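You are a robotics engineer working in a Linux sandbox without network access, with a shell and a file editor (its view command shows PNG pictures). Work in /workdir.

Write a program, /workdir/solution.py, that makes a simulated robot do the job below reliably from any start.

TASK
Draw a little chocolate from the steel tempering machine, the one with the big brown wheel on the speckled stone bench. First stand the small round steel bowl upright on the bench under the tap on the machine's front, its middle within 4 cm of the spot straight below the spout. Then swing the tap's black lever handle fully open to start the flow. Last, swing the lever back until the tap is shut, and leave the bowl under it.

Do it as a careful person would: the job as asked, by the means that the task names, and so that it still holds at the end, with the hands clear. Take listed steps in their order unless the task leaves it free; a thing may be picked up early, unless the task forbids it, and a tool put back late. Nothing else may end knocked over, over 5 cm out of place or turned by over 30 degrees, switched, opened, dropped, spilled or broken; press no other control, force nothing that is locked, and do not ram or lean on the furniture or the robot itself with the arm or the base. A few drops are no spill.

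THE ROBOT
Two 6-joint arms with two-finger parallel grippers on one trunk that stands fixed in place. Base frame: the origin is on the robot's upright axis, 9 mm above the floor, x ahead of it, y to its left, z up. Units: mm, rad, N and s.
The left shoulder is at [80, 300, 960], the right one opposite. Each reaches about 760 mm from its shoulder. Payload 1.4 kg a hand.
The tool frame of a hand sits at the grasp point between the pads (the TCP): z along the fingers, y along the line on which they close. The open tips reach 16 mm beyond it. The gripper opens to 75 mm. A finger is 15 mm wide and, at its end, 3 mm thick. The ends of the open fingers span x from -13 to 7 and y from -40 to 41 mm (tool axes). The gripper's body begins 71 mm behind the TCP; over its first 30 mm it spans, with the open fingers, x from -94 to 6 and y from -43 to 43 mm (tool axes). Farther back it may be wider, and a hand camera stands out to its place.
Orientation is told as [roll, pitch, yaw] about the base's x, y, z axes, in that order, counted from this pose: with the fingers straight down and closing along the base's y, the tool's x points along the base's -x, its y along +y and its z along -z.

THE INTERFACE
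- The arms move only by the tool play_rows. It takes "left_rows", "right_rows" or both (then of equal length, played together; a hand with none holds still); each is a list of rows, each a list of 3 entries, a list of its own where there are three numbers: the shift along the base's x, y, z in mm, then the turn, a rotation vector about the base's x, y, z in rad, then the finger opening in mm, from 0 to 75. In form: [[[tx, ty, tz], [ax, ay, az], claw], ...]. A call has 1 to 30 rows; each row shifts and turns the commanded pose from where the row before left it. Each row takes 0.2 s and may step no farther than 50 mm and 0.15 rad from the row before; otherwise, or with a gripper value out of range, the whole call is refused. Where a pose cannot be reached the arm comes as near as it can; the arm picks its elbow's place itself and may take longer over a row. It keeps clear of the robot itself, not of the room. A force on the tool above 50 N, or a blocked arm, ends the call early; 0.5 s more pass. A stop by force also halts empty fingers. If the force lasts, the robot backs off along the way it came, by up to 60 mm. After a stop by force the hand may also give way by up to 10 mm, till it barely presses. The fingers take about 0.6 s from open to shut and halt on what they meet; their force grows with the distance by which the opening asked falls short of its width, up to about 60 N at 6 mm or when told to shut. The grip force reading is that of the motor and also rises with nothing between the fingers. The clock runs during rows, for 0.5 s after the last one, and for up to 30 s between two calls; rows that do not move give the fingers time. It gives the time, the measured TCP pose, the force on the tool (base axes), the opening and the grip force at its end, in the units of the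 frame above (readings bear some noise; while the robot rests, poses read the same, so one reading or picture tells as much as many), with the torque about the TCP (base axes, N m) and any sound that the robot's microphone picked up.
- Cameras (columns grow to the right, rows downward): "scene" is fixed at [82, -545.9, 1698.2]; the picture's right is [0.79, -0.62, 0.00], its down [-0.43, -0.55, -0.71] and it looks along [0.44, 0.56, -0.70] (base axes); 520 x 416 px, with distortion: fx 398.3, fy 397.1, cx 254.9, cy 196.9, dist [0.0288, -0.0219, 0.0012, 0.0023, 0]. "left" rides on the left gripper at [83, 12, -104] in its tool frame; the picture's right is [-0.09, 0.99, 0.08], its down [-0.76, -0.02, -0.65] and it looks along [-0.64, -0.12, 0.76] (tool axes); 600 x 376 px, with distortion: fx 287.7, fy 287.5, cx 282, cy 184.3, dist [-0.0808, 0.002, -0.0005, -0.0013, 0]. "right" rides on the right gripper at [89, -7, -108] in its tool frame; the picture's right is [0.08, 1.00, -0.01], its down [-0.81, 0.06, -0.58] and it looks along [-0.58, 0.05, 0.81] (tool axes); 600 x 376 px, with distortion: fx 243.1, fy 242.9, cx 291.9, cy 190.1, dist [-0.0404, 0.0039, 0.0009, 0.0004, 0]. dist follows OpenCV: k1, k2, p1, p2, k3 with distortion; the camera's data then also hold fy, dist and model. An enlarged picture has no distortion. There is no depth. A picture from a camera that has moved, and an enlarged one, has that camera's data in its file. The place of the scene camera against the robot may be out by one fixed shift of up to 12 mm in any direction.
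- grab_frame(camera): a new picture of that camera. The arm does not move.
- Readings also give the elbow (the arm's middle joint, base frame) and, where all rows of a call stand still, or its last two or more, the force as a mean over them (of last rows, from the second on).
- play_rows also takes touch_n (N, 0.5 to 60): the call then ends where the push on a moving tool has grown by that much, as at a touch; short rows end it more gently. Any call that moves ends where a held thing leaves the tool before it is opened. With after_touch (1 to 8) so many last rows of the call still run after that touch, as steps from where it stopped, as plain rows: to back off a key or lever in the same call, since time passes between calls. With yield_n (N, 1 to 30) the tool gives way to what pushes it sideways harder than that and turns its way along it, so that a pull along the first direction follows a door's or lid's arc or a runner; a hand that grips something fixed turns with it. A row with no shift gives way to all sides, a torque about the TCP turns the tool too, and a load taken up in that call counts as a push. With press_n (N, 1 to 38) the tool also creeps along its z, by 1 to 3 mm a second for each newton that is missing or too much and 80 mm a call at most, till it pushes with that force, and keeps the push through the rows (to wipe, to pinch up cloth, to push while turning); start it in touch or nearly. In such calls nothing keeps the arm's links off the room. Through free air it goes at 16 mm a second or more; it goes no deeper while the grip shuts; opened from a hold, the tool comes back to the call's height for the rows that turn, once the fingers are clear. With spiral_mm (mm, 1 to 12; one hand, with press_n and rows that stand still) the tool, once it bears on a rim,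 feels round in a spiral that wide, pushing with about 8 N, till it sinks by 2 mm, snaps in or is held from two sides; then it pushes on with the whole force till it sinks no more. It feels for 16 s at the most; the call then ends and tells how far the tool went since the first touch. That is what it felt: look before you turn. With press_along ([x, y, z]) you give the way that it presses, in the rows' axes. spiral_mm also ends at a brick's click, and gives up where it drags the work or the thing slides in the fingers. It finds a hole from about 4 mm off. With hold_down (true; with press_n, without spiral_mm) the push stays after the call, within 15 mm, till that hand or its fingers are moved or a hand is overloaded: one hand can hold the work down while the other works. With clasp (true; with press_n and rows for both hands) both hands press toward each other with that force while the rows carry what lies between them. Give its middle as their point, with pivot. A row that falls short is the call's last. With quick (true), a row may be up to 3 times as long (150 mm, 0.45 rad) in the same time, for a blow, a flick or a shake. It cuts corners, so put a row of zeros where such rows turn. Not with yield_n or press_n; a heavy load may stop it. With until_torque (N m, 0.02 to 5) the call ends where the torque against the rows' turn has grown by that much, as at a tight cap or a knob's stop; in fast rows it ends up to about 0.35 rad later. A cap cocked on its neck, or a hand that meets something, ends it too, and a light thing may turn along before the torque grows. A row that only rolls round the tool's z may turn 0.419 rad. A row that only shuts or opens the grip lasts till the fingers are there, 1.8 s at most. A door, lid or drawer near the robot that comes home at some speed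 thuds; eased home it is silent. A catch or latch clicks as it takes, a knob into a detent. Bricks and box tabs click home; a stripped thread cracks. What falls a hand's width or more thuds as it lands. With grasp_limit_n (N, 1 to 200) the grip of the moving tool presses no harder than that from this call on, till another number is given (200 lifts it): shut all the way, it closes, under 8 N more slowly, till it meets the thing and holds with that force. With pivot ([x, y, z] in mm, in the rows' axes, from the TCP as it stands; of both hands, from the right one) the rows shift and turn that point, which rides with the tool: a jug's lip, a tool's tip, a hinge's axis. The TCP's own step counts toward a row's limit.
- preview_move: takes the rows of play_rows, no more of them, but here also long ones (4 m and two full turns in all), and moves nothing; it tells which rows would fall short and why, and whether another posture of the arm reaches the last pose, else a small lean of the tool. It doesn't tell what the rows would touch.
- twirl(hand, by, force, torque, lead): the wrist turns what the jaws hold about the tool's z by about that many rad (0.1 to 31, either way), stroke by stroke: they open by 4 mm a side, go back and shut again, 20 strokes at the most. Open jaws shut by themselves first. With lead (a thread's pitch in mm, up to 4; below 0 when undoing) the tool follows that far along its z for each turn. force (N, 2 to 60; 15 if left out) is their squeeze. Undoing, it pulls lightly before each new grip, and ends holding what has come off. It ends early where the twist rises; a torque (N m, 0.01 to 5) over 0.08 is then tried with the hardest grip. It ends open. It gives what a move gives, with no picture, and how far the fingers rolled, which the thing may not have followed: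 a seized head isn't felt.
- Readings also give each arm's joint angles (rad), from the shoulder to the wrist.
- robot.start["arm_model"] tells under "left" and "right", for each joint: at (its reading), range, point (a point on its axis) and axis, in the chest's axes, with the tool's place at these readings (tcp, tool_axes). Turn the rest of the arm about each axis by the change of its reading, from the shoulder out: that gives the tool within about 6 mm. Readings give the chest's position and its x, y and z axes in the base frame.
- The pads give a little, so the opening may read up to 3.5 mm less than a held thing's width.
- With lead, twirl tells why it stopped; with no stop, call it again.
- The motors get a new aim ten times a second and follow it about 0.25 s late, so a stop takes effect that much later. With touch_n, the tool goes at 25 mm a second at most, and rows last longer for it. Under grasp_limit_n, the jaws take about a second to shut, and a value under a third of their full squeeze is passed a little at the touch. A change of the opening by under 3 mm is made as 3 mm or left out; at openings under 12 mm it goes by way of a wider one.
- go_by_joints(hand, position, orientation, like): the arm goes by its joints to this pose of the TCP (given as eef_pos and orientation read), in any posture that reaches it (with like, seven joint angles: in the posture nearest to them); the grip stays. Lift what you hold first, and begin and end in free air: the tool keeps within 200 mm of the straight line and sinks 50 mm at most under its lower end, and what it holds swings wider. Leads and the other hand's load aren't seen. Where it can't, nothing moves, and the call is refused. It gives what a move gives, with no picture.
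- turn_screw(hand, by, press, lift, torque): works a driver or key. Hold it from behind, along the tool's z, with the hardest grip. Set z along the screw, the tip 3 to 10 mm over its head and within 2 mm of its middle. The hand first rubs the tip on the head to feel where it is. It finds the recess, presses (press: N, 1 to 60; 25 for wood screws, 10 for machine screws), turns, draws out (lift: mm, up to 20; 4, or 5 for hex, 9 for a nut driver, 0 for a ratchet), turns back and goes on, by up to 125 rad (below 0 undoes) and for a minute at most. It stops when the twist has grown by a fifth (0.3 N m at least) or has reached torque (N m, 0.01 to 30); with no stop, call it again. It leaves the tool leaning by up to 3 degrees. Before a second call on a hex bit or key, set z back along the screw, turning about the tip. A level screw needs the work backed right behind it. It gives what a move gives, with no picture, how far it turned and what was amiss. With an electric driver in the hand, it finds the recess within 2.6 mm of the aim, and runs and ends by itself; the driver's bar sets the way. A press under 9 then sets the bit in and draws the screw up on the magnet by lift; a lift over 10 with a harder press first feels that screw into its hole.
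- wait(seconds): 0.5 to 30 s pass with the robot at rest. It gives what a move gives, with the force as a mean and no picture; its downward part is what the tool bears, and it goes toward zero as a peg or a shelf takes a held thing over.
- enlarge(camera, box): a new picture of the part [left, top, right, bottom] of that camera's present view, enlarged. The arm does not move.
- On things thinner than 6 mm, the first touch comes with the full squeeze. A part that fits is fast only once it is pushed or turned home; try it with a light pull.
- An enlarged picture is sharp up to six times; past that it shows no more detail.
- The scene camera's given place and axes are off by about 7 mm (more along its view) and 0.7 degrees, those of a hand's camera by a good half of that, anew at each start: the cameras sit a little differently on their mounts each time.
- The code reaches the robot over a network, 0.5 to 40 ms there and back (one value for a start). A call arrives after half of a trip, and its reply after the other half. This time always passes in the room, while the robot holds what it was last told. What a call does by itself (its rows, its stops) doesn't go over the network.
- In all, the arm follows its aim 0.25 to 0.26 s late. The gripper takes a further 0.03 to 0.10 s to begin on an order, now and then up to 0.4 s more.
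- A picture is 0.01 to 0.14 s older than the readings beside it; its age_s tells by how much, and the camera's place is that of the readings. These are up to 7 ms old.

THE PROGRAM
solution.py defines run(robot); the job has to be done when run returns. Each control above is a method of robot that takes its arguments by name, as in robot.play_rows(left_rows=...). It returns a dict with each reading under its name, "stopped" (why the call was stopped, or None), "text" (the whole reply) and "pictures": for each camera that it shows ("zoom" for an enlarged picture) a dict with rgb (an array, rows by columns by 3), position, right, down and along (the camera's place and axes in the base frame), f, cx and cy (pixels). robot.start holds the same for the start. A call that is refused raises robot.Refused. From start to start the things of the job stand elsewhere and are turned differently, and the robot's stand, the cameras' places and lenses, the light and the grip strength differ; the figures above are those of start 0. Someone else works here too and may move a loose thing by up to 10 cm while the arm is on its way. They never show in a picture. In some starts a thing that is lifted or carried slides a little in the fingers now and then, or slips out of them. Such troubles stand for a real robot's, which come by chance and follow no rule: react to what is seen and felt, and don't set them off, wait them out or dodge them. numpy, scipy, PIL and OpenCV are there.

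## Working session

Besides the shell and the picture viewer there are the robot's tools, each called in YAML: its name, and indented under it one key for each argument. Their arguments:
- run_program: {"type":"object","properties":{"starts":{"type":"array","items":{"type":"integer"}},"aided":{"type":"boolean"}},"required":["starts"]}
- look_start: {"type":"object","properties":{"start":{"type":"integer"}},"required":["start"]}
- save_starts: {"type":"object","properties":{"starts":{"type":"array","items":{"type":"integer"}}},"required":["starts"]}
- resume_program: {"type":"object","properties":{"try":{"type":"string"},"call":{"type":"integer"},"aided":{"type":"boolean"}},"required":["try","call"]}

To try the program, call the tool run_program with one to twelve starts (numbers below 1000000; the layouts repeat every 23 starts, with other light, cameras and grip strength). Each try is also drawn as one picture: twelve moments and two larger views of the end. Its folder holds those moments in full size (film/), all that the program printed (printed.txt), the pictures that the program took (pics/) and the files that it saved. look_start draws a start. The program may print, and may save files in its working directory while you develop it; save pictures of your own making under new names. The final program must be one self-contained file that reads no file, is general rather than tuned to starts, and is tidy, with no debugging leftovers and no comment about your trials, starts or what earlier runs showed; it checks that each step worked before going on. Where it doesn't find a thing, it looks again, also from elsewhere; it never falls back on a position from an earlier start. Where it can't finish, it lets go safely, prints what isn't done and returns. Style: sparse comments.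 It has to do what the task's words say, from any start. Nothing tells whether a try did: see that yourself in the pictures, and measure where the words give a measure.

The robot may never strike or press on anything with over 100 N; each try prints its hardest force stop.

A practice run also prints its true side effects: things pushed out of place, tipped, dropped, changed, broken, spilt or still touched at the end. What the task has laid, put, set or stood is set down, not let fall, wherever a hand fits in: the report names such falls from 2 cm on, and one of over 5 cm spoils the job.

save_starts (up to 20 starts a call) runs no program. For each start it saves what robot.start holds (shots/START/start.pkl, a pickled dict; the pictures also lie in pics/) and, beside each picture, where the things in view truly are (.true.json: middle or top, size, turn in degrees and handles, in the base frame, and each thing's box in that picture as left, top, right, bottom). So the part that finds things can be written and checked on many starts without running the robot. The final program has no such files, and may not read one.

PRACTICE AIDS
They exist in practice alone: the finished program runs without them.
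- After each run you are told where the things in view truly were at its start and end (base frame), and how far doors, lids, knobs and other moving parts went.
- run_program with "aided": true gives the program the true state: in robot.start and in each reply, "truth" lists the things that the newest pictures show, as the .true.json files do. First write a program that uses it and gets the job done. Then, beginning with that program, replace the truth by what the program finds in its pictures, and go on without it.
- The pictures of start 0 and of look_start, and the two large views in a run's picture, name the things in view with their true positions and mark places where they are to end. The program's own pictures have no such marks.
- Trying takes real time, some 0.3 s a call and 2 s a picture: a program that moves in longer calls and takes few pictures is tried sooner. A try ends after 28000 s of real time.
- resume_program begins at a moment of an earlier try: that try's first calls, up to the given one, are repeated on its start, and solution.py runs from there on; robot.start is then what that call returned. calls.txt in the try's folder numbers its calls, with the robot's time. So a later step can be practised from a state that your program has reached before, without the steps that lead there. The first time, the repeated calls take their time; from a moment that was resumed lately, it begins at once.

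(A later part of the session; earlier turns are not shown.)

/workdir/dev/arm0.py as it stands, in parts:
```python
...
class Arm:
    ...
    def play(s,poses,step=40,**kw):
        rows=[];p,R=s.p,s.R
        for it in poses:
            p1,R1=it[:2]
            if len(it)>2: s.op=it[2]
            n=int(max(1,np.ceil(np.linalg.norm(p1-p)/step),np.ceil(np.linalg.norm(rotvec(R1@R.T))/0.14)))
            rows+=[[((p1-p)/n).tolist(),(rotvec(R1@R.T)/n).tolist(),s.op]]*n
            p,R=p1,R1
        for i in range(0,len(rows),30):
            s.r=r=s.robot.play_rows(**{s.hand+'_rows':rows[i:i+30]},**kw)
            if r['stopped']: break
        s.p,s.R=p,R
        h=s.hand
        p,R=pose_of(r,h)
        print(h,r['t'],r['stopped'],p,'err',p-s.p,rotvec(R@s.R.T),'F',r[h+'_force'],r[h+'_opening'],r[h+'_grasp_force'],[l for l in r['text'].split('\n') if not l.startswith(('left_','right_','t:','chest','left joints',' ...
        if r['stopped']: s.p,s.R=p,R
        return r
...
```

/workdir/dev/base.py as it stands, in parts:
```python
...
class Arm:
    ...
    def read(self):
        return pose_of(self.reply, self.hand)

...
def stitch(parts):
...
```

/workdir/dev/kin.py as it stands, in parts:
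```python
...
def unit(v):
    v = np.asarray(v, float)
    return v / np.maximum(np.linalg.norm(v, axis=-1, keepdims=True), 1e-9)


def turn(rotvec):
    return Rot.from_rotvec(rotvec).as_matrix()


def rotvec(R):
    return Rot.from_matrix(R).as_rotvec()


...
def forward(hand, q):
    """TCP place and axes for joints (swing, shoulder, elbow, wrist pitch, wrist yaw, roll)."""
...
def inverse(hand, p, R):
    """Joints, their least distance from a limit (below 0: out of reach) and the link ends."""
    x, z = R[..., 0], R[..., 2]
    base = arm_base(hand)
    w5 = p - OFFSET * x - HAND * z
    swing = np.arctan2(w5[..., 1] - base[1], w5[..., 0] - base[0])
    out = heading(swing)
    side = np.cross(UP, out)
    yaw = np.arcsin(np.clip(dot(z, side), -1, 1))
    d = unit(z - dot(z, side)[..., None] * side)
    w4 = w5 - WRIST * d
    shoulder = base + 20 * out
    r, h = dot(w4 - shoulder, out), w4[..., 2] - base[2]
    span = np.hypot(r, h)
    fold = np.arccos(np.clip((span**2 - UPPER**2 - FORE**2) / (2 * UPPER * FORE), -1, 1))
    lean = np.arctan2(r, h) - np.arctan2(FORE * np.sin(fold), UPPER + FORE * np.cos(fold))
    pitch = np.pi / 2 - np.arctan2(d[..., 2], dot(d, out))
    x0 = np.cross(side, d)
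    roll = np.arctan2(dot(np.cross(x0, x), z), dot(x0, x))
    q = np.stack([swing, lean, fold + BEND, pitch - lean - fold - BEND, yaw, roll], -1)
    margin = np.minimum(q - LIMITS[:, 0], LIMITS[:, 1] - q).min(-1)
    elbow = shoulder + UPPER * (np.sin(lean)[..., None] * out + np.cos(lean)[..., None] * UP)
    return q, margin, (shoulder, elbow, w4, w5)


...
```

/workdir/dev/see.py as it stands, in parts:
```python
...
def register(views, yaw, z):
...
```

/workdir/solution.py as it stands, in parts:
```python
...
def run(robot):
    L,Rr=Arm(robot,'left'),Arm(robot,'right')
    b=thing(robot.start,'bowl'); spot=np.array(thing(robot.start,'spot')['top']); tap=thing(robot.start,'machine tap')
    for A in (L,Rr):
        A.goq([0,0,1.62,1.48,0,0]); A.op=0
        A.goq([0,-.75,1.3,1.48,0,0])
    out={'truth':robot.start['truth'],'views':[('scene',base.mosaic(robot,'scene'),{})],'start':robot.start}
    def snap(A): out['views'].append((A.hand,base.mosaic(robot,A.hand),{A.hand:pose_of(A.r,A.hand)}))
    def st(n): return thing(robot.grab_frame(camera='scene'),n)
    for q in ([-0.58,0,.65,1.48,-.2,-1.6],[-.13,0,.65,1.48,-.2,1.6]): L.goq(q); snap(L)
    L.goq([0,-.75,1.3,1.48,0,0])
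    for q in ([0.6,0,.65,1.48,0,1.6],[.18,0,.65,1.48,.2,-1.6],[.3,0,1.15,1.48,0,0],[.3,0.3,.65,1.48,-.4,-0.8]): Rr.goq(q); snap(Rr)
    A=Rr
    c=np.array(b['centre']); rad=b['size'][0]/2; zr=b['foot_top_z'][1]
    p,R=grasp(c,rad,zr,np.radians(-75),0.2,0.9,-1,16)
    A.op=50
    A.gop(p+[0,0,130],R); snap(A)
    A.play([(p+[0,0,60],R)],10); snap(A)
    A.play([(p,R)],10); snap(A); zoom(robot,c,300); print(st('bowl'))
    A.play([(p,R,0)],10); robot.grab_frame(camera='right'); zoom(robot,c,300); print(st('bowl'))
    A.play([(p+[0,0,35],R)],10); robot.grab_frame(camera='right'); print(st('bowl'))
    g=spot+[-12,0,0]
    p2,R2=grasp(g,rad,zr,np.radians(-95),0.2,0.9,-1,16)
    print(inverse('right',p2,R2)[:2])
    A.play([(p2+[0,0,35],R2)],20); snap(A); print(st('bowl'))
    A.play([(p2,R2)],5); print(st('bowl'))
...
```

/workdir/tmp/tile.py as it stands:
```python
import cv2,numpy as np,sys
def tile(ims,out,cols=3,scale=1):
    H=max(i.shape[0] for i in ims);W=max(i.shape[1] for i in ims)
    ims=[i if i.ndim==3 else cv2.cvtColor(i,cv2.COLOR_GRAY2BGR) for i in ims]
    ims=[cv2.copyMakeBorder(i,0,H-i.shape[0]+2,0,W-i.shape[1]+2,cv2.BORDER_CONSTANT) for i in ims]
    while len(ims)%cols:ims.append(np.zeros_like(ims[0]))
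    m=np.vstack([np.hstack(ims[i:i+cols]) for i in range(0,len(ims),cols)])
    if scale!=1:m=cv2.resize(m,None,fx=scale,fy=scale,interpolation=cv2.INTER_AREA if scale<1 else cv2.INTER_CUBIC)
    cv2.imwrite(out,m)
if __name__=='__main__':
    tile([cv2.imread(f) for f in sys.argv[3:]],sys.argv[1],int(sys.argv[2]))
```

```bash
cd /workdir; head -22 runs/008_start44/printed.txt | cut -c1-330; echo; sed -n 8,16p runs/008_start21/printed.txt | cut -c1-330
```

```text
left 1.6 None [ 295.1  299.9 1025.8] err [ 1.382 -0.1   -4.298] [ 0.005  0.016 -0.003] F [0.8, -0.4, 0.2] 75.0 0.1 []
left 3.7 None [ 175.9  298.3 1246.4] err [ 3.151 -1.7   -1.142] [ 0.006 -0.001 -0.018] F [0.0, -0.8, -1.3] 0.0 44.9 []
right 5.2 None [ 294.1 -300.1 1030. ] err [ 0.382 -0.1   -0.098] [ 0.007  0.002 -0.002] F [-0.3, 1.4, -2.2] 75.0 0.0 []
right 7.3 None [ 173.  -298.7 1245.9] err [ 0.251  1.3   -1.642] [-0.011  0.008  0.016] F [1.2, 1.9, -5.6] 0.0 45.1 []
left 9.4 None [ 177.9  279.8 1239. ] err [-103.509  215.867  -96.46 ] [ 1.205 -0.642 -0.175] F [-1.7, 0.0, 1.1] 0.0 45.5 ['left hand out of reach, approached as far as the arm can: row 2 (row 2: joint 4 at its end (1 is at the shoulder); short by 17.0 mm and 0.035 rad)']
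left 13.6 None [ 218.4  368.2 1207. ] err [-169.512  100.899 -119.189] [-0.655 -0.341  0.016] F [-12.1, -4.9, -4.9] 0.0 45.2 ['the left forearm leant on something, up to 27 N']
left 14.8 None [ 187.7  379.6 1205.1] err [ 14.951  79.6   -42.442] [ 0.742 -0.622 -0.46 ] F [1.1, -1.4, 0.2] 0.0 45.2 ['left hand out of reach, approached as far as the arm can: row 3 (row 3: joint 2 at its end (1 is at the shoulder); short by 8.0 mm and 0.052 rad)', 'the left forearm leant on something, up to 28 N']
right 15.5 None [ 165.5 -306.2 1240.8] err [-137.724 -225.887  -88.267] [-1.304 -0.41   0.275] F [0.5, -1.1, -4.1] 0.0 45.4 ['right hand out of reach, approached as far as the arm can: row 1 (row 1: joint 4 at its end (1 is at the shoulder); short by 10.0 mm and 0.052 rad)']
right 20.2 None [ 197.3 -398.1 1211.9] err [-188.568 -147.147 -114.289] [ 0.331 -0.435  0.074] F [-0.7, 2.0, -1.1] 0.0 44.9 []
right 22.4 None [ 186.4 -390.6 1117. ] err [-158.634 -178.771  -30.913] [-0.479 -0.839  0.342] F [-0.5, 0.2, -0.7] 0.0 45.8 ['right hand out of reach, approached as far as the arm can: row 8 (row 8: joint 4 at its end (1 is at the shoulder); short by 4.0 mm and 0.035 rad)']
right 23.2 None [ 188.7 -390.4 1116.9] err [-261.526 -112.933 -103.999] [ 0.305 -0.505  0.18 ] F [-1.1, 0.2, -0.1] 0.0 45.5 ['right hand out of reach, approached as far as the arm can: row 1 (row 1: joint 4 at its end (1 is at the shoulder); short by 16.0 mm and 0.087 rad)']
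margin -0.05929999999999999 [0.282 0.919 0.241 1.071 0.108 0.17 ]
right 24.6 None [ 195.8 -384.  1111.7] err [-426.033 -272.976   18.742] [-0.808 -0.581  0.191] F [0.3, -0.3, 1.1] 50.4 0.1 ['right hand out of reach, approached as far as the arm can: row 1 (row 1: joint 4 at its end (1 is at the shoulder); short by 18.0 mm and 0.07 rad)']
right 26.2 None [ 199.1 -379.7 1072.8] err [-428.218 -270.264   45.481] [-0.81  -0.582  0.185] F [2.2, -0.7, 3.7] 50.4 0.0 ['right hand out of reach, approached as far as the arm can: row 5 (row 5: joint 2, 4 at its end (1 is at the shoulder); short by 8.0 mm and 0.0 rad)']
right 27.1 None [ 199.8 -379.9 1072.1] err [-427.518 -270.464  104.781] [-0.794 -0.582  0.175] F [3.0, -0.8, 3.0] 50.4 0.0 ['right hand out of reach, approached as far as the arm can: row 1 (row 1: joint 2, 4 at its end (1 is at the shoulder); short by 9.0 mm and 0.0 rad)']
{'name': 'ganache bowl', 'centre': [613.0, -56.0, 952.0], 'size': [123.0, 123.0, 62.0], 'yaw': 96.0, 'tilt': 0, 'foot_top_z': [921.0, 983.0]}
right 28.4 None [ 200.2 -379.5 1072.6] err [-427.118 -270.064  105.281] [-0.796 -0.586  0.178] F [-1.1, -0.6, 0.1] 0.0 45.2 []
{'name': 'ganache bowl', 'centre': [613.0, -56.0, 952.0], 'size': [123.0, 123.0, 62.0], 'yaw': 96.0, 'tilt': 0, 'foot_top_z': [921.0, 983.0]}
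right 29.7 None [ 200.1 -379.9 1105.8] err [-427.218 -270.464  103.481] [-0.797 -0.585  0.176] F [-2.4, 0.3, -4.6] 0.0 44.5 []
{'name': 'ganache bowl', 'centre': [613.0, -56.0, 952.0], 'size': [123.0, 123.0, 62.0], 'yaw': 96.0, 'tilt': 0, 'foot_top_z': [921.0, 983.0]}
(array([ 0.116,  0.729,  1.119,  0.378, -0.037,  0.282]), np.float64(0.8194734290639061))
right 30.4 None [ 199.8 -380.1 1106.3] err [-468.378 -156.989  103.981] [-0.895 -0.443  0.494] F [-1.9, 0.0, -3.3] 0.0 45.2 ['right hand out of reach, approached as far as the arm can: row 1 (row 1: joint 4 at its end (1 is at the shoulder); short by 17.0 mm and 0.052 rad)']

right 23.8 None [ 167.3 -306.1 1240.4] err [-135.924 -225.787  -88.667] [-1.3   -0.412  0.284] F [1.1, 0.0, -1.5] 0.0 41.9 ['right hand out of reach, approached as far as the arm can: row 1 (row 1: joint 4 at its end (1 is at the shoulder); short by 10.0 mm and 0.052 rad)']
right 28.7 None [ 197.  -396.9 1211. ] err [-188.868 -145.947 -115.189] [ 0.337 -0.429  0.063] F [-0.9, 2.0, 0.4] 0.0 42.0 []
right 31.2 None [ 184.4 -385.5 1112.8] err [-160.634 -173.671  -35.113] [-0.462 -0.808  0.302] F [-1.2, -0.8, -0.4] 0.0 42.2 ['right hand out of reach, approached as far as the arm can: row 9 (row 9: joint 4 at its end (1 is at the shoulder); short by 12.0 mm and 0.105 rad)']
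right 32.2 None [ 186.3 -385.6 1113.2] err [-263.926 -108.133 -107.699] [ 0.334 -0.489  0.131] F [-1.6, -0.1, 0.3] 0.0 41.9 ['right hand out of reach, approached as far as the arm can: row 1 (row 1: joint 4 at its end (1 is at the shoulder); short by 17.0 mm and 0.087 rad)']
margin -0.05929999999999999 [0.282 0.919 0.241 1.071 0.108 0.17 ]
right 33.6 None [ 192.1 -379.9 1108.5] err [-429.733 -268.876   15.542] [-0.777 -0.538  0.157] F [-1.2, -1.2, 1.0] 49.7 0.1 ['right hand out of reach, approached as far as the arm can: row 1 (row 1: joint 4 at its end (1 is at the shoulder); short by 19.0 mm and 0.07 rad)']
right 35.6 None [ 196.1 -376.1 1061.1] err [-431.218 -266.664   33.781] [-0.792 -0.534  0.162] F [-0.8, 0.0, 1.9] 49.7 0.0 ['right hand out of reach, approached as far as the arm can: row 6 (row 6: joint 2, 4 at its end (1 is at the shoulder); short by 8.0 mm and 0.0 rad)']
right 36.5 None [ 196.1 -375.4 1058.9] err [-431.218 -265.964   91.581] [-0.797 -0.533  0.165] F [0.1, -0.2, 2.7] 49.7 0.1 ['right hand out of reach, approached as far as the arm can: row 1 (row 1: joint 2, 4 at its end (1 is at the shoulder); short by 9.0 mm and 0.0 rad)']
{'name': 'ganache bowl', 'centre': [613.0, -56.0, 952.0], 'size': [123.0, 123.0, 62.0], 'yaw': 96.0, 'tilt': 0, 'foot_top_z': [921.0, 983.0]}
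```

```bash
cd /workdir; sed -i 's/\[0,-.75,1.3,1.48,0,0\]/[0,-.4,1.1,1.48,0,0]/g; s/A.gop(p+\[0,0,130\],R)/A.gop(p+[0,0,60]-110*R[:,2],R)/; s/A.play(\[(p+\[0,0,60\],R)\],10)/A.play([(p+[0,0,30]-45*R[:,2],R)],10)/' solution.py
sed -i 's/PARKED = .*/PARKED = np.array([0.0, -0.4, 1.1, 1.48, 0.0, 0.0])/' dev/base.py
sed -i 's/    elbow = shoulder + UPPER/    margin = np.minimum(margin, (dot(w5 - base, out) - 60) \/ 200)\n&/' dev/kin.py
sed -i "s/        if r\['stopped'\]: s.p,s.R=p,R/        if r['stopped'] or 'out of reach' in r['text']: s.p,s.R=p,R/" dev/arm0.py
```

```text
(no output)
```

run_program:
  starts: [21,44]
  aided: true

```text
start 21: the program ran to its end; ended at 83 s after 192 calls; force stops 0; side effects: none; picture: runs/009_start21/film.png
truly, at the start (base frame, mm): ganache bowl middle [613.0, -56.0, 952.0], turned 96.0 degrees; spot under the chocolate tap top [685.0, -168.0, 921.0], turned -92.0 degrees; chocolate tempering machine tap middle [695.0, -169.0, 1161.0], turned to 0.0 degrees (shut 0.0, open 50.0); ingredient box middle [591.0, -399.0, 1009.0], turned 65.0 degrees; tea caddy middle [628.0, 207.0, 998.0], turned 177.0 degrees; chocolate bench second drawer middle [673.0, -499.0, 793.0], slid to 0.0 (shut 0.0, open 361.0); filled chocolate mould middle [615.0, -606.0, 931.0], turned 103.0 degrees; extract bottle middle [702.0, 95.0, 978.0], turned 57.0 degrees; chocolate bench first drawer middle [688.0, 8.0, 793.0], slid to 0.0 (shut 0.0, open 361.0); couverture block middle [814.0, -419.0, 935.0], turned 128.0 degrees; chocolate tempering machine heat dial middle [753.0, 86.0, 1013.0], turned to 60.0 degrees (shut 0.0, open 120.0)
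truly, at the end (base frame, mm): ganache bowl middle [668.0, -163.0, 952.0], turned 82.0 degrees; chocolate tempering machine tap middle [695.0, -169.0, 1161.0], turned to -0.0 degrees (shut 0.0, open 50.0); chocolate tempering machine wheel switch middle [751.0, -1.0, 1013.0], turned to 0.0 degrees (shut 0.0, open 90.0); ingredient box middle [591.0, -399.0, 1009.0], turned 65.0 degrees; chocolate tempering machine heat dial middle [753.0, 86.0, 1013.0], turned to 60.0 degrees (shut 0.0, open 120.0); extract bottle middle [702.0, 95.0, 978.0], turned 57.0 degrees; couverture block middle [814.0, -419.0, 935.0], turned 128.0 degrees; tea caddy middle [628.0, 207.0, 998.0], turned 177.0 degrees; chocolate bench first drawer middle [688.0, 8.0, 793.0], slid to 0.0 (shut 0.0, open 361.0); chocolate tempering machine wheel middle [1042.0, -76.0, 1254.0], turned to -0.0 degrees (shut 0.0, open 360.0)
truly, parts that move: chocolate tempering machine tap turns from 0 (shut) to 50 (open) degrees: 0 at the start, 0 to 34.9 on the way, -0 at the end; chocolate bench second drawer slides from 0 (shut) to 361 (open) mm: 0 at the start, 0 to 0 on the way, 0 at the end; chocolate bench first drawer slides from 0 (shut) to 361 (open) mm: 0 at the start, 0 to 0 on the way, 0 at the end; chocolate tempering machine heat dial turns from 0 (shut) to 120 (open) degrees: 60 at the start, 60 to 60 on the way, 60 at the end; chocolate tempering machine wheel switch turns from 0 (shut) to 90 (open) degrees: 0 at the start, 0 to 0 on the way, 0 at the end; chocolate tempering machine wheel turns from 0 (shut) to 360 (open) degrees: -0 at the start, -0 to -0 on the way, -0 at the end
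'size': [123.0, 123.0, 62.0], 'yaw': 82.0, 'tilt': 0, 'foot_top_z': [921.0, 983.0]}
right 63.4 None [ 408.7 -229.7 1246.8] err [-0.312 -0.448  1.516] [ 0.007 -0.003 -0.008] F [-2.8, 0.0, -6.9] 29.7 0.0 []
(array([ 0.272,  0.667,  0.935, -0.031, -0.302,  0.   ]), np.float64(0.6353847455367592))
margin 1.158230522975715 [ 0.328  0.314  1.458 -0.201 -0.358  0.   ]
right 66.5 None [ 628.2 -168.2 1185.6] err [-2.829 -1.119  8.6  ] [ 0.006 -0.009  0.004] F [1.4, -0.1, 2.0] 69.7 0.1 []
right 68.9 None [ 697.9 -167.9 1181.7] err [-3.097  1.28   4.7  ] [ 0.006 -0.01  -0.003] F [-13.6, -3.8, -5.1] 69.7 0.2 []
right 70.1 None [ 698.6 -169.9 1181.9] err [-2.397 -0.72   4.9  ] [ 0.002 -0.004 -0.005] F [-3.3, -0.6, 0.0] 16.1 59.3 []
right 71.0 None [ 694.3 -167.8 1182.9] err [7.273 0.961 7.74 ] [ 0.003 -0.051 -0.001] F [13.5, 5.1, 2.4] 16.1 59.0 []
15 2.9
right 72.0 None [ 682.4 -167.5 1181. ] err [ 8.391  0.87  11.235] [ 0.006 -0.06   0.007] F [13.4, 3.3, 3.3] 16.1 58.6 []
30 14.3
right 73.0 None [ 673.6 -167.2 1178. ] err [10.769  0.835 16.816] [ 0.006 -0.084  0.011] F [16.5, 3.2, 3.4] 16.1 58.7 []
45 23.3
right 73.8 None [ 668.8 -166.9 1175.7] err [12.017  0.953 21.727] [ 0.002 -0.101  0.013] F [17.6, 4.3, 3.6] 16.1 58.8 []
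55 28.2
right 74.6 None [ 662.9 -166.9 1172.1] err [10.821  0.812 26.279] [-0.003 -0.115  0.019] F [17.6, 4.0, 3.5] 16.3 59.3 []
65 34.9
right 75.8 None [ 665.8 -166.9 1172.3] err [-0.502  1.239  7.934] [-0.006 -0.029  0.019] F [-5.7, -3.5, -0.9] 16.3 59.0 []
40 32.7
right 76.8 None [ 671.9 -169.3 1174.5] err [-10.637  -0.674   0.757] [-0.01   0.031  0.007] F [-14.4, -2.2, 0.2] 16.1 59.1 []
20 27.3
right 77.8 None [ 690.4 -170.3 1181. ] err [-10.597  -1.12    4.   ] [-0.008  0.021 -0.009] F [-14.3, -3.6, -0.1] 16.1 59.0 []
0 8.2
right 78.6 None [ 699.3 -170.5 1181.1] err [-11.07   -1.039   4.92 ] [-0.009  0.024 -0.014] F [-23.8, -3.9, -0.4] 16.1 58.9 []
-10 -0.0
right 79.4 None [ 698.5 -170.1 1182.6] err [-2.497 -0.92   5.6  ] [-0.008  0.003 -0.012] F [6.3, 2.8, 4.5] 16.1 59.1 []
right 80.9 None [ 698.3 -169.8 1182.6] err [-2.697 -0.62   5.6  ] [-0.008  0.003 -0.013] F [-0.8, -0.1, 0.2] 60.5 0.0 []
right 83.0 None [ 623.6 -166.5 1172.8] err [ 2.567  0.281 -4.2  ] [-0.006  0.012  0.003] F [8.9, 2.9, 3.6] 60.5 0.1 []
{'name': 'chocolate tempering machine tap', 'centre': [695.0, -169.0, 1161.0], 'handles': [[695.0, -169.0, 1167.0]], 'moves': 'turns', 'axis': [-0.03, -1.0, 0.0], 'pivot': [695.0, -169.0, 1123.0], 'now': -0.0, 'shut_open': [0.0, 50.0]}

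start 44: the program ran to its end; ended at 81 s after 192 calls; force stops 0; side effects: none; picture: runs/009_start44/film.png
truly, at the start (base frame, mm): ganache bowl middle [613.0, -56.0, 952.0], turned 96.0 degrees; spot under the chocolate tap top [685.0, -168.0, 921.0], turned -92.0 degrees; chocolate tempering machine tap middle [695.0, -169.0, 1161.0], turned to 0.0 degrees (shut 0.0, open 50.0); ingredient box middle [591.0, -399.0, 1009.0], turned 65.0 degrees; tea caddy middle [628.0, 207.0, 998.0], turned 177.0 degrees; chocolate bench second drawer middle [673.0, -499.0, 793.0], slid to 0.0 (shut 0.0, open 361.0); extract bottle middle [702.0, 95.0, 978.0], turned 57.0 degrees; filled chocolate mould middle [615.0, -606.0, 931.0], turned 103.0 degrees; chocolate bench first drawer middle [688.0, 8.0, 793.0], slid to 0.0 (shut 0.0, open 361.0); chocolate tempering machine heat dial middle [753.0, 86.0, 1013.0], turned to 60.0 degrees (shut 0.0, open 120.0); couverture block middle [814.0, -419.0, 935.0], turned 128.0 degrees
truly, at the end (base frame, mm): ganache bowl middle [674.0, -163.0, 952.0], turned 78.0 degrees; spot under the chocolate tap top [685.0, -168.0, 921.0], turned -92.0 degrees; chocolate tempering machine tap middle [695.0, -169.0, 1161.0], turned to -0.0 degrees (shut 0.0, open 50.0); ingredient box middle [591.0, -399.0, 1009.0], turned 65.0 degrees; chocolate tempering machine heat dial middle [753.0, 86.0, 1013.0], turned to 60.0 degrees (shut 0.0, open 120.0); extract bottle middle [702.0, 95.0, 978.0], turned 57.0 degrees; couverture block middle [814.0, -419.0, 935.0], turned 128.0 degrees; tea caddy middle [628.0, 207.0, 998.0], turned 177.0 degrees; chocolate bench first drawer middle [688.0, 8.0, 793.0],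 slid to 0.0 (shut 0.0, open 361.0); chocolate tempering machine wheel middle [1042.0, -76.0, 1254.0], turned to -0.0 degrees (shut 0.0, open 360.0)
truly, parts that move: chocolate tempering machine tap turns from 0 (shut) to 50 (open) degrees: 0 at the start, 0 to 39 on the way, -0 at the end; chocolate bench second drawer slides from 0 (shut) to 361 (open) mm: 0 at the start, 0 to 0 on the way, 0 at the end; chocolate bench first drawer slides from 0 (shut) to 361 (open) mm: 0 at the start, 0 to 0 on the way, 0 at the end; chocolate tempering machine heat dial turns from 0 (shut) to 120 (open) degrees: 60 at the start, 60 to 60 on the way, 60 at the end; chocolate tempering machine wheel switch turns from 0 (shut) to 90 (open) degrees: 0 at the start, 0 to 0 on the way, 0 at the end; chocolate tempering machine wheel turns from 0 (shut) to 360 (open) degrees: -0 at the start, -0 to -0 on the way, -0 at the end
.0, 952.0], 'size': [123.0, 123.0, 62.0], 'yaw': 78.0, 'tilt': 0, 'foot_top_z': [921.0, 983.0]}
right 62.4 None [ 411.4 -225.9 1247.9] err [2.388 3.352 2.616] [ 0.006 -0.013 -0.005] F [3.0, -0.4, 4.7] 29.9 0.1 []
(array([ 0.272,  0.667,  0.935, -0.031, -0.302,  0.   ]), np.float64(0.6353847455367592))
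margin 1.158230522975715 [ 0.328  0.314  1.458 -0.201 -0.358  0.   ]
right 65.5 None [ 628.  -169.6 1182.8] err [-3.029 -2.519  5.8  ] [ 0.004 -0.001  0.006] F [-5.8, -1.5, -0.2] 69.9 0.0 []
right 67.7 None [ 697.1 -169.  1182.6] err [-3.897  0.18   5.6  ] [ 0.005 -0.008 -0.   ] F [-9.8, -2.0, -4.5] 69.9 0.0 []
right 68.9 None [ 697.3 -170.  1182.5] err [-3.697 -0.82   5.5  ] [ 0.004 -0.008 -0.006] F [-7.5, -1.2, 0.4] 16.1 59.0 []
right 69.8 None [ 692.8 -168.  1183.6] err [5.773 0.761 8.44 ] [ 0.008 -0.043 -0.   ] F [13.2, 3.3, 3.4] 16.1 59.3 []
15 3.1
right 70.7 None [ 680.5 -167.3 1181.4] err [ 6.491  1.07  11.635] [ 0.006 -0.057  0.007] F [13.2, 3.1, 3.2] 16.1 59.4 []
30 14.9
right 71.7 None [ 671.  -167.2 1177.7] err [ 8.169  0.835 16.516] [-0.004 -0.072  0.015] F [15.5, 3.8, 3.0] 16.1 58.6 []
45 24.8
right 72.4 None [ 664.5 -167.3 1174.2] err [ 7.717  0.553 20.227] [-0.009 -0.079  0.015] F [17.7, 4.8, 3.6] 16.2 58.4 []
55 32.2
right 73.2 None [ 658.7 -166.9 1170.1] err [ 6.621  0.812 24.279] [-0.006 -0.091  0.014] F [16.6, 4.9, 4.3] 16.2 59.5 []
65 39.0
right 74.3 None [ 661.7 -168.  1170.2] err [-4.602  0.139  5.834] [-0.011 -0.009  0.009] F [-8.7, -3.3, -0.5] 16.1 59.1 []
40 37.0
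right 75.3 None [ 672.6 -169.9 1176. ] err [-9.937 -1.274  2.257] [-0.017  0.02  -0.006] F [-13.7, -2.3, 1.1] 16.1 59.1 []
20 25.4
right 76.2 None [ 691.  -170.4 1181.7] err [-9.997 -1.22   4.7  ] [-0.014  0.01  -0.015] F [-13.2, -2.0, 0.4] 16.1 59.3 []
0 7.1
right 77.0 None [ 698.7 -170.5 1181.7] err [-11.67   -1.039   5.52 ] [-0.014  0.015 -0.017] F [-18.9, -4.3, 1.0] 16.1 58.7 []
-10 -0.0
right 77.7 None [ 698.2 -170.7 1183.2] err [-2.797 -1.52   6.2  ] [-0.01  -0.009 -0.015] F [6.3, 3.6, 4.0] 16.1 59.1 []
right 79.2 None [ 697.6 -169.8 1183.1] err [-3.397 -0.62   6.1  ] [-0.013 -0.01  -0.016] F [-1.4, 0.2, 0.1] 59.7 0.0 []
right 81.4 None [ 622.9 -165.6 1171.7] err [ 1.867  1.181 -5.3  ] [-0.006  0.013  0.002] F [9.4, 2.5, 3.8] 59.7 0.1 []
{'name': 'chocolate tempering machine tap', 'centre': [695.0, -169.0, 1161.0], 'handles': [[695.0, -169.0, 1167.0]], 'moves': 'turns', 'axis': [-0.03, -1.0, 0.0], 'pivot': [695.0, -169.0, 1123.0], 'now': -0.0, 'shut_open': [0.0, 50.0]}
```

```bash
cd /workdir; sed -n 11,27p runs/009_start21/printed.txt | cut -c1-200; cd runs/009_start21/pics;  python3 ../../../tmp/tile.py /workdir/tmp/a.png 3 $(ls *zoom.png | tail -11 | sed -n '1p;6p;11p') $(ls *right.png | tail -14 | sed -n '1p;2p;3p;4p;5p;10p')
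```

```text
right 42.8 None [ 448.4 -276.1 1222.2] err [-1.826  1.367  1.301] [ 0.008 -0.    -0.001] F [1.0, 0.8, 3.1] 0.0 42.4 []
margin 0.8529291110112982 [0.253 0.333 1.217 0.683 0.131 0.152]
right 45.5 None [ 546.7 -145.8 1099.8] err [-0.904 -0.941  5.467] [-0.007 -0.01  -0.001] F [1.0, 1.6, 2.1] 49.7 0.0 []
right 48.0 None [ 592.7 -125.4 1028.5] err [-2.008 -1.473  3.766] [-0.003 -0.001  0.004] F [-1.5, -1.2, 1.2] 49.7 0.1 []
right 50.2 None [ 624.1 -112.1  968. ] err [-3.218 -2.664  0.681] [-0.004  0.007  0.005] F [-5.9, -2.5, -1.1] 49.7 0.0 []
{'name': 'ganache bowl', 'centre': [613.0, -56.0, 952.0], 'size': [123.0, 123.0, 62.0], 'yaw': 96.0, 'tilt': 0, 'foot_top_z': [921.0, 983.0]}
right 51.6 None [ 624.6 -111.6  968.1] err [-2.718 -2.164  0.781] [-0.003  0.004  0.001] F [-6.5, -3.2, 0.2] 6.6 58.7 []
{'name': 'ganache bowl', 'centre': [610.0, -61.0, 954.0], 'size': [123.0, 123.0, 62.0], 'yaw': 101.0, 'tilt': 5, 'foot_top_z': [917.0, 992.0]}
right 53.0 None [ 625.4 -111.6  999.5] err [-1.918 -2.164 -2.819] [-0.007  0.015  0.001] F [-4.0, -0.6, -2.2] 6.6 59.2 []
{'name': 'ganache bowl', 'centre': [610.0, -60.0, 986.0], 'size': [123.0, 123.0, 62.0], 'yaw': 101.0, 'tilt': 5, 'foot_top_z': [949.0, 1022.0]}
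(array([ 0.116,  0.729,  1.119,  0.378, -0.037,  0.282]), np.float64(0.8194734290639061))
right 55.0 None [ 663.9 -220.7 1000.2] err [-4.278  2.411 -2.119] [-0.007  0.009  0.012] F [-9.5, -1.7, -3.6] 6.6 58.9 []
{'name': 'ganache bowl', 'centre': [667.0, -164.0, 986.0], 'size': [123.0, 123.0, 62.0], 'yaw': 82.0, 'tilt': 5, 'foot_top_z': [950.0, 1023.0]}
right 57.1 None [ 664.8 -221.9  968.3] err [-3.378  1.211  0.981] [-0.008  0.017  0.01 ] F [-2.0, -0.4, 0.1] 6.6 59.2 []
{'name': 'ganache bowl', 'centre': [668.0, -165.0, 955.0], 'size': [123.0, 123.0, 62.0], 'yaw': 82.0, 'tilt': 5, 'foot_top_z': [918.0, 991.0]}
right 58.1 None [ 666.7 -221.4  970. ] err [-1.478  1.711  2.681] [-0.006  0.004  0.009] F [2.4, 0.4, 0.8] 29.7 0.0 []
{'name': 'ganache bowl', 'centre': [668.0, -163.0, 952.0], 'size': [123.0, 123.0, 62.0], 'yaw': 82.0, 'tilt': 0, 'foot_top_z': [921.0, 983.0]}
```

View /workdir/tmp/a.png

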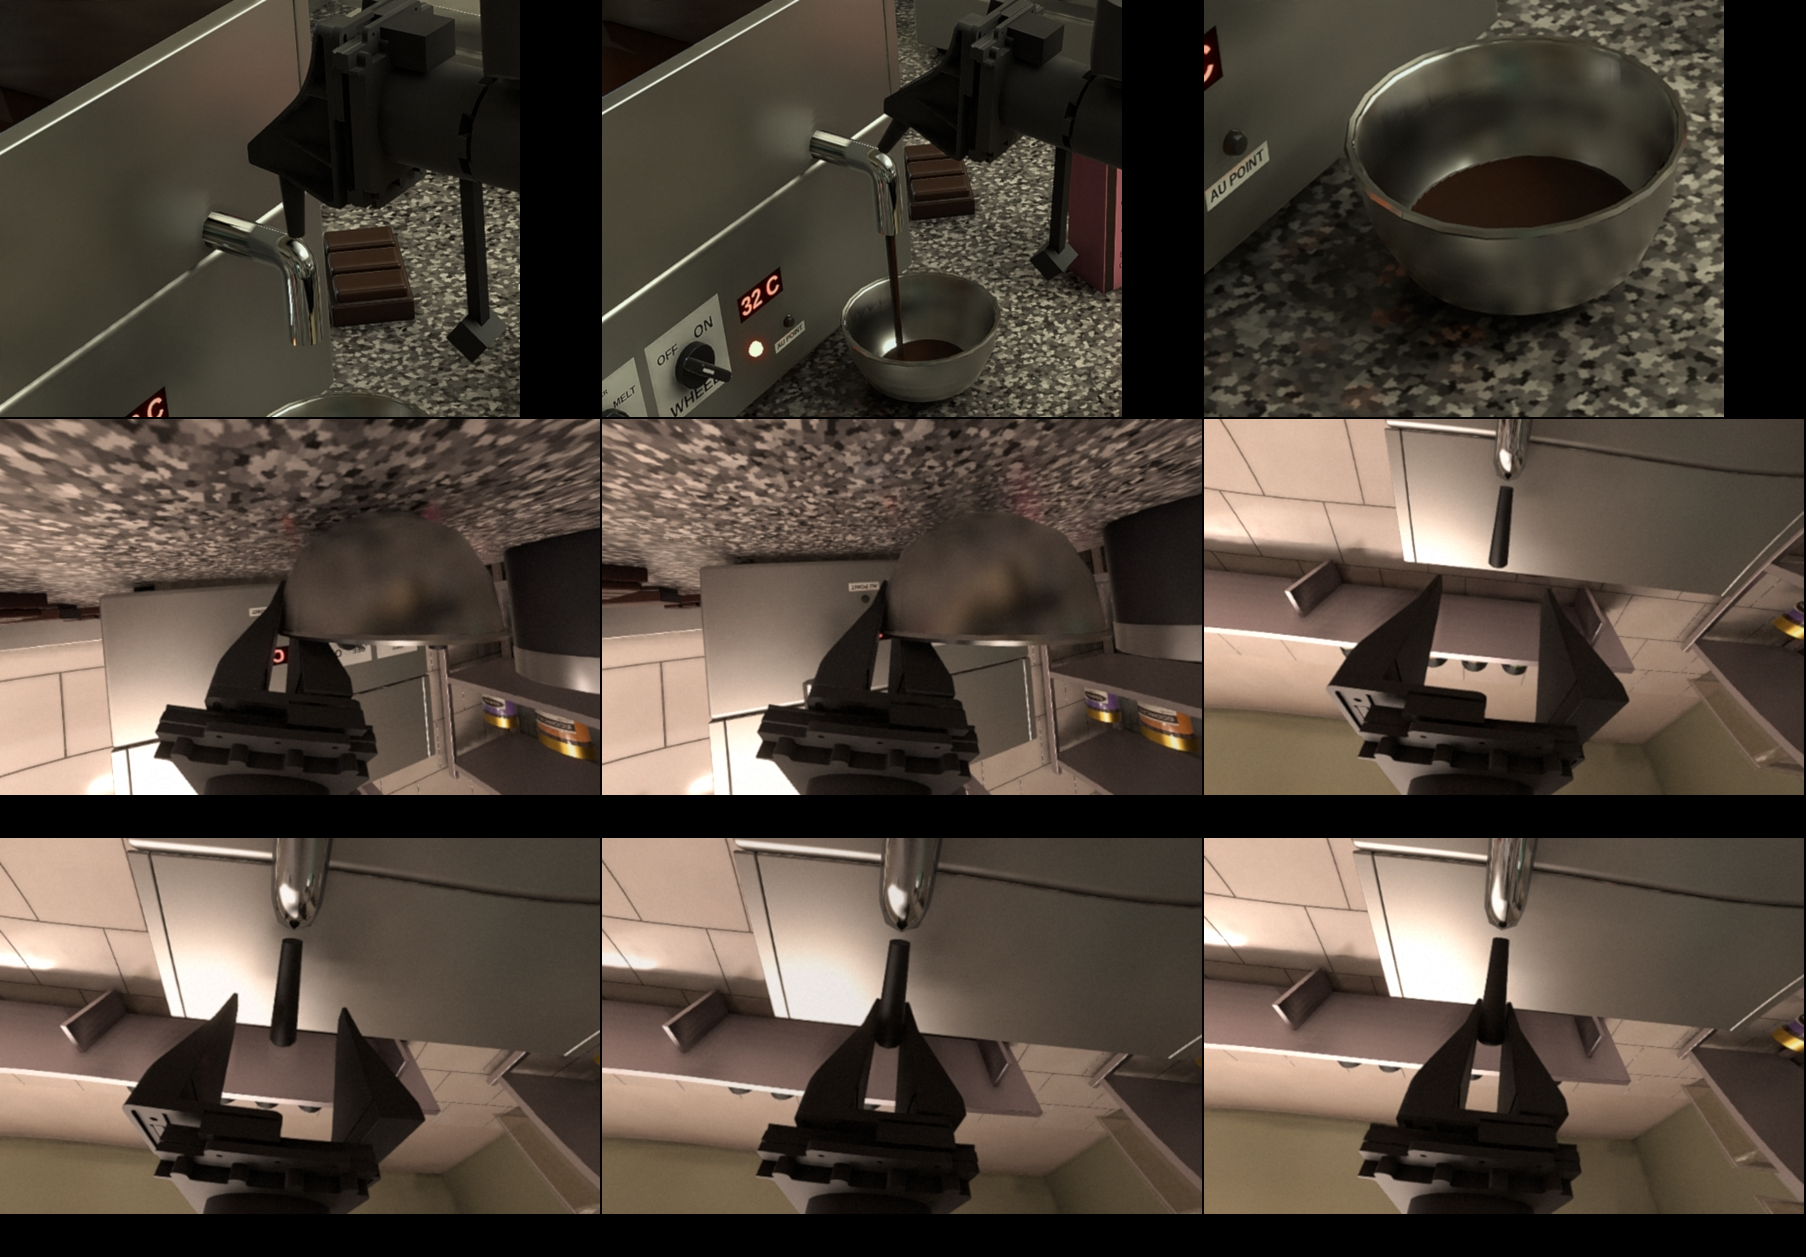

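```bash
cd /workdir; sed -i "/print('rms'/d" dev/see.py; cat > tmp/v4.py <<'E'
import sys; sys.path[:0]=['/workdir/dev','/workdir/tmp']
from see import *; from tile import tile; import pickle,time
np.set_printoptions(precision=1,suppress=True,linewidth=200)
for s in (21,44):
    d=pickle.load(open(f'runs/009_start{s}/survey.pkl','rb'))
    tr={t['name']:t for t in d['truth']}
    n=np.cross(UP,unit(tr['chocolate tempering machine tap']['axis'])); z=tr['ganache bowl']['foot_top_z'][0]
    yaw=np.arctan2(n[1],n[0]); views=[]
    for c,parts,ps in d['views'][:10]:
        v=stitch(parts); v.doubt=(8,0.012) if c=='scene' else (8,0.06); v.c=c; v.pose=ps.get(c); views.append(v)
    t=time.time(); ze=register(views,yaw,910); print(s,'z',z,ze,time.time()-t)
    for v in views:
        dR=v.R@v.read[1].T
        print(v.c,v.p-v.read[0],np.degrees(rotvec(dR)), *(['tcp', v.p+dR@(v.pose[0]-v.read[0])-v.pose[0], 'tool rot',np.degrees(v.pose[1].T@rotvec(dR)),inverse(v.c,*v.pose)[0]] if v.pose else []))
    V=[v for v in views if v.c=='right' and np.abs(v.p-v.read[0]).max()>0.01]
    def res(x,V=V):
        o=[]
        for v in V:
            q=inverse('right',*v.pose)[0]
            p,R=forward('right',q+x[:6]*0.04)
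            e=v.pose[1].T@(v.read[0]-v.pose[0])+x[6:9]*3; E=turn(x[9:12]*0.005)@v.pose[1].T@v.read[1]
            o.append(np.r_[p+R@e-v.p+x[12:15]*6,np.degrees(rotvec(R@E@v.R.T))*3])
        return np.concatenate(o+[x])
    f=least_squares(res,np.zeros(15)); print('dq deg',np.degrees(f.x[:6]*.04),'mount',f.x[6:9]*3,'frame',f.x[12:]*6); print(f.fun[:-15].reshape(-1,6))
E
python3 tmp/v4.py
```

```text
21 z 921.0 919.290219130882 6.6771721839904785
scene [ 9.3 -1.9  0.1] [-0.4 -0.7  0.9]
left [-8.4 -2.7  5.7] [-1.2 -1.3  0.1] tcp [-7.1 -3.6  8.5] tool rot [1.8 0.1 0. ] [-0.6 -0.   0.7  1.5 -0.2 -1.6]
left [-5.2  4.8  2.3] [-0.8 -1.1 -0.3] tcp [-4.7  3.8  4.9] tool rot [-1.2 -0.5 -0.2] [-0.1  0.   0.6  1.5 -0.2  1.6]
right [ 4.9 -2.   0.2] [ 0.1  1.1 -1.9] tcp [ 3.1 -6.  -2.2] tool rot [ 0.8 -1.3  1.7] [0.6 0.  0.6 1.5 0.  1.6]
right [-2.8 -3.6 -8.2] [ 1.4  2.3 -0.6] tcp [-3.7 -2.8 -7.3] tool rot [-1.6 -0.5  2.2] [ 0.2  0.   0.6  1.5  0.2 -1.6]
right [0.2 2.5 2.3] [ 0.9  0.7 -1.8] tcp [ 0.9 -0.5  1.4] tool rot [-0.   0.4  2.1] [ 0.3  0.   1.1  1.5  0.  -0. ]
right [-1.3  1.3 -3.9] [ 1.5  0.8 -1. ] tcp [-1.1  0.8 -3.9] tool rot [-1.1  0.3  1.6] [ 0.3  0.3  0.6  1.5 -0.4 -0.8]
right [0.2 2.3 1.1] [ 1.2  1.3 -1.2] tcp [ 1.1 -0.4 -1.1] tool rot [0.1 0.7 2. ] [0.3 0.3 1.2 0.7 0.1 0.1]
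right [1.2 0.1 0.3] [ 1.2  1.4 -1.4] tcp [ 2.2 -3.1 -2. ] tool rot [0.3 0.7 2.1] [0.3 0.5 1.2 0.5 0.1 0.2]
right [ 1.9 -0.8  0.2] [ 1.2  1.4 -1.4] tcp [ 2.9 -3.9 -2.2] tool rot [0.3 0.8 2.1] [0.3 0.7 1.2 0.4 0.1 0.2]
dq deg [-0.4  0.7 -1.4  1.9  0.1  1.7] mount [-1.   1.  -2.3] frame [ 3.7  0.  -3.6]
[[ 0.5 -0.1  0.2  0.9  1.   0.7]
 [ 0.3  0.9  0.1 -0.3 -0.7 -0.5]
 [-0.3 -0.   0.  -0.1  0.8  0.2]
 [-0.7 -0.5  0.  -0.8  0.1 -0.3]
 [ 0.4 -1.6 -0.3  0.1 -0.3 -0.4]
 [ 0.   0.3  0.2  0.1 -0.4  0.2]
 [-0.4  1.  -0.1  0.1 -0.5  0.1]]
44 z 921.0 923.8194512645928 6.677360773086548
scene [-0.4 -7.2 -2.2] [ 0.4 -0.  -0.4]
left [-11.2  -4.    8.8] [-1.  -1.1  0.1] tcp [-10.   -5.   11.4] tool rot [1.5 0.1 0.1] [-0.6  0.   0.6  1.5 -0.2 -1.6]
left [-8.   1.   4.2] [-1.2 -1.3 -0.7] tcp [-8.2 -0.8  7.8] tool rot [-1.6 -1.1 -0.2] [-0.1  0.   0.6  1.5 -0.2  1.6]
right [ 8.9 -0.9 -1.9] [ 0.1  1.2 -1.8] tcp [ 7.1 -4.8 -4.5] tool rot [ 0.9 -1.2  1.5] [ 0.6  0.   0.6  1.5 -0.   1.6]
right [-3.3  2.4 -8.9] [ 1.   2.1 -1.2] tcp [-2.9  2.3 -8.7] tool rot [-1.5  0.3  2.2] [ 0.2 -0.   0.7  1.5  0.2 -1.6]
right [ 1.9  4.  -0.1] [ 0.6  1.2 -2. ] tcp [ 2.4  0.2 -2.1] tool rot [0.2 0.9 2.2] [ 0.3  0.   1.1  1.5  0.  -0. ]
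right [ 0.3  2.6 -5.8] [ 1.2  0.9 -1.4] tcp [ 0.8  1.1 -6.5] tool rot [-1.   0.8  1.6] [ 0.3  0.3  0.6  1.5 -0.4 -0.8]
right [3.1 2.7 2.3] [ 0.9  1.7 -1.3] tcp [ 4.1 -0.4 -0.9] tool rot [0.4 1.1 2. ] [0.3 0.3 1.2 0.7 0.1 0.1]
right [4.1 0.  1.8] [ 0.9  1.7 -1.6] tcp [ 5.2 -3.5 -1.5] tool rot [0.6 1.1 2.2] [0.3 0.5 1.3 0.5 0.1 0.2]
right [ 4.5 -0.5  1.8] [ 0.9  1.7 -1.5] tcp [ 5.6 -4.1 -1.5] tool rot [0.5 1.1 2.2] [0.3 0.7 1.2 0.4 0.1 0.2]
dq deg [-0.9  0.  -0.5  1.8  0.2  1.3] mount [-3.9  1.2  2.6] frame [ 2.8  3.2 -2.1]
[[ 0.2 -0.6  0.3  0.8  1.2  0.4]
 [ 0.4  0.2 -0.2 -0.1 -0.6 -0.1]
 [-0.3  0.7  0.3  0.2  0.5  0.4]
 [-0.6 -0.1  1.1 -0.7  0.5 -0.5]
 [ 0.3 -1.4 -0.8  0.2 -0.5 -0.4]
 [-0.1  0.6 -0.3  0.  -0.6  0.2]
 [ 0.   0.6 -0.3 -0.  -0.6  0.1]]
```

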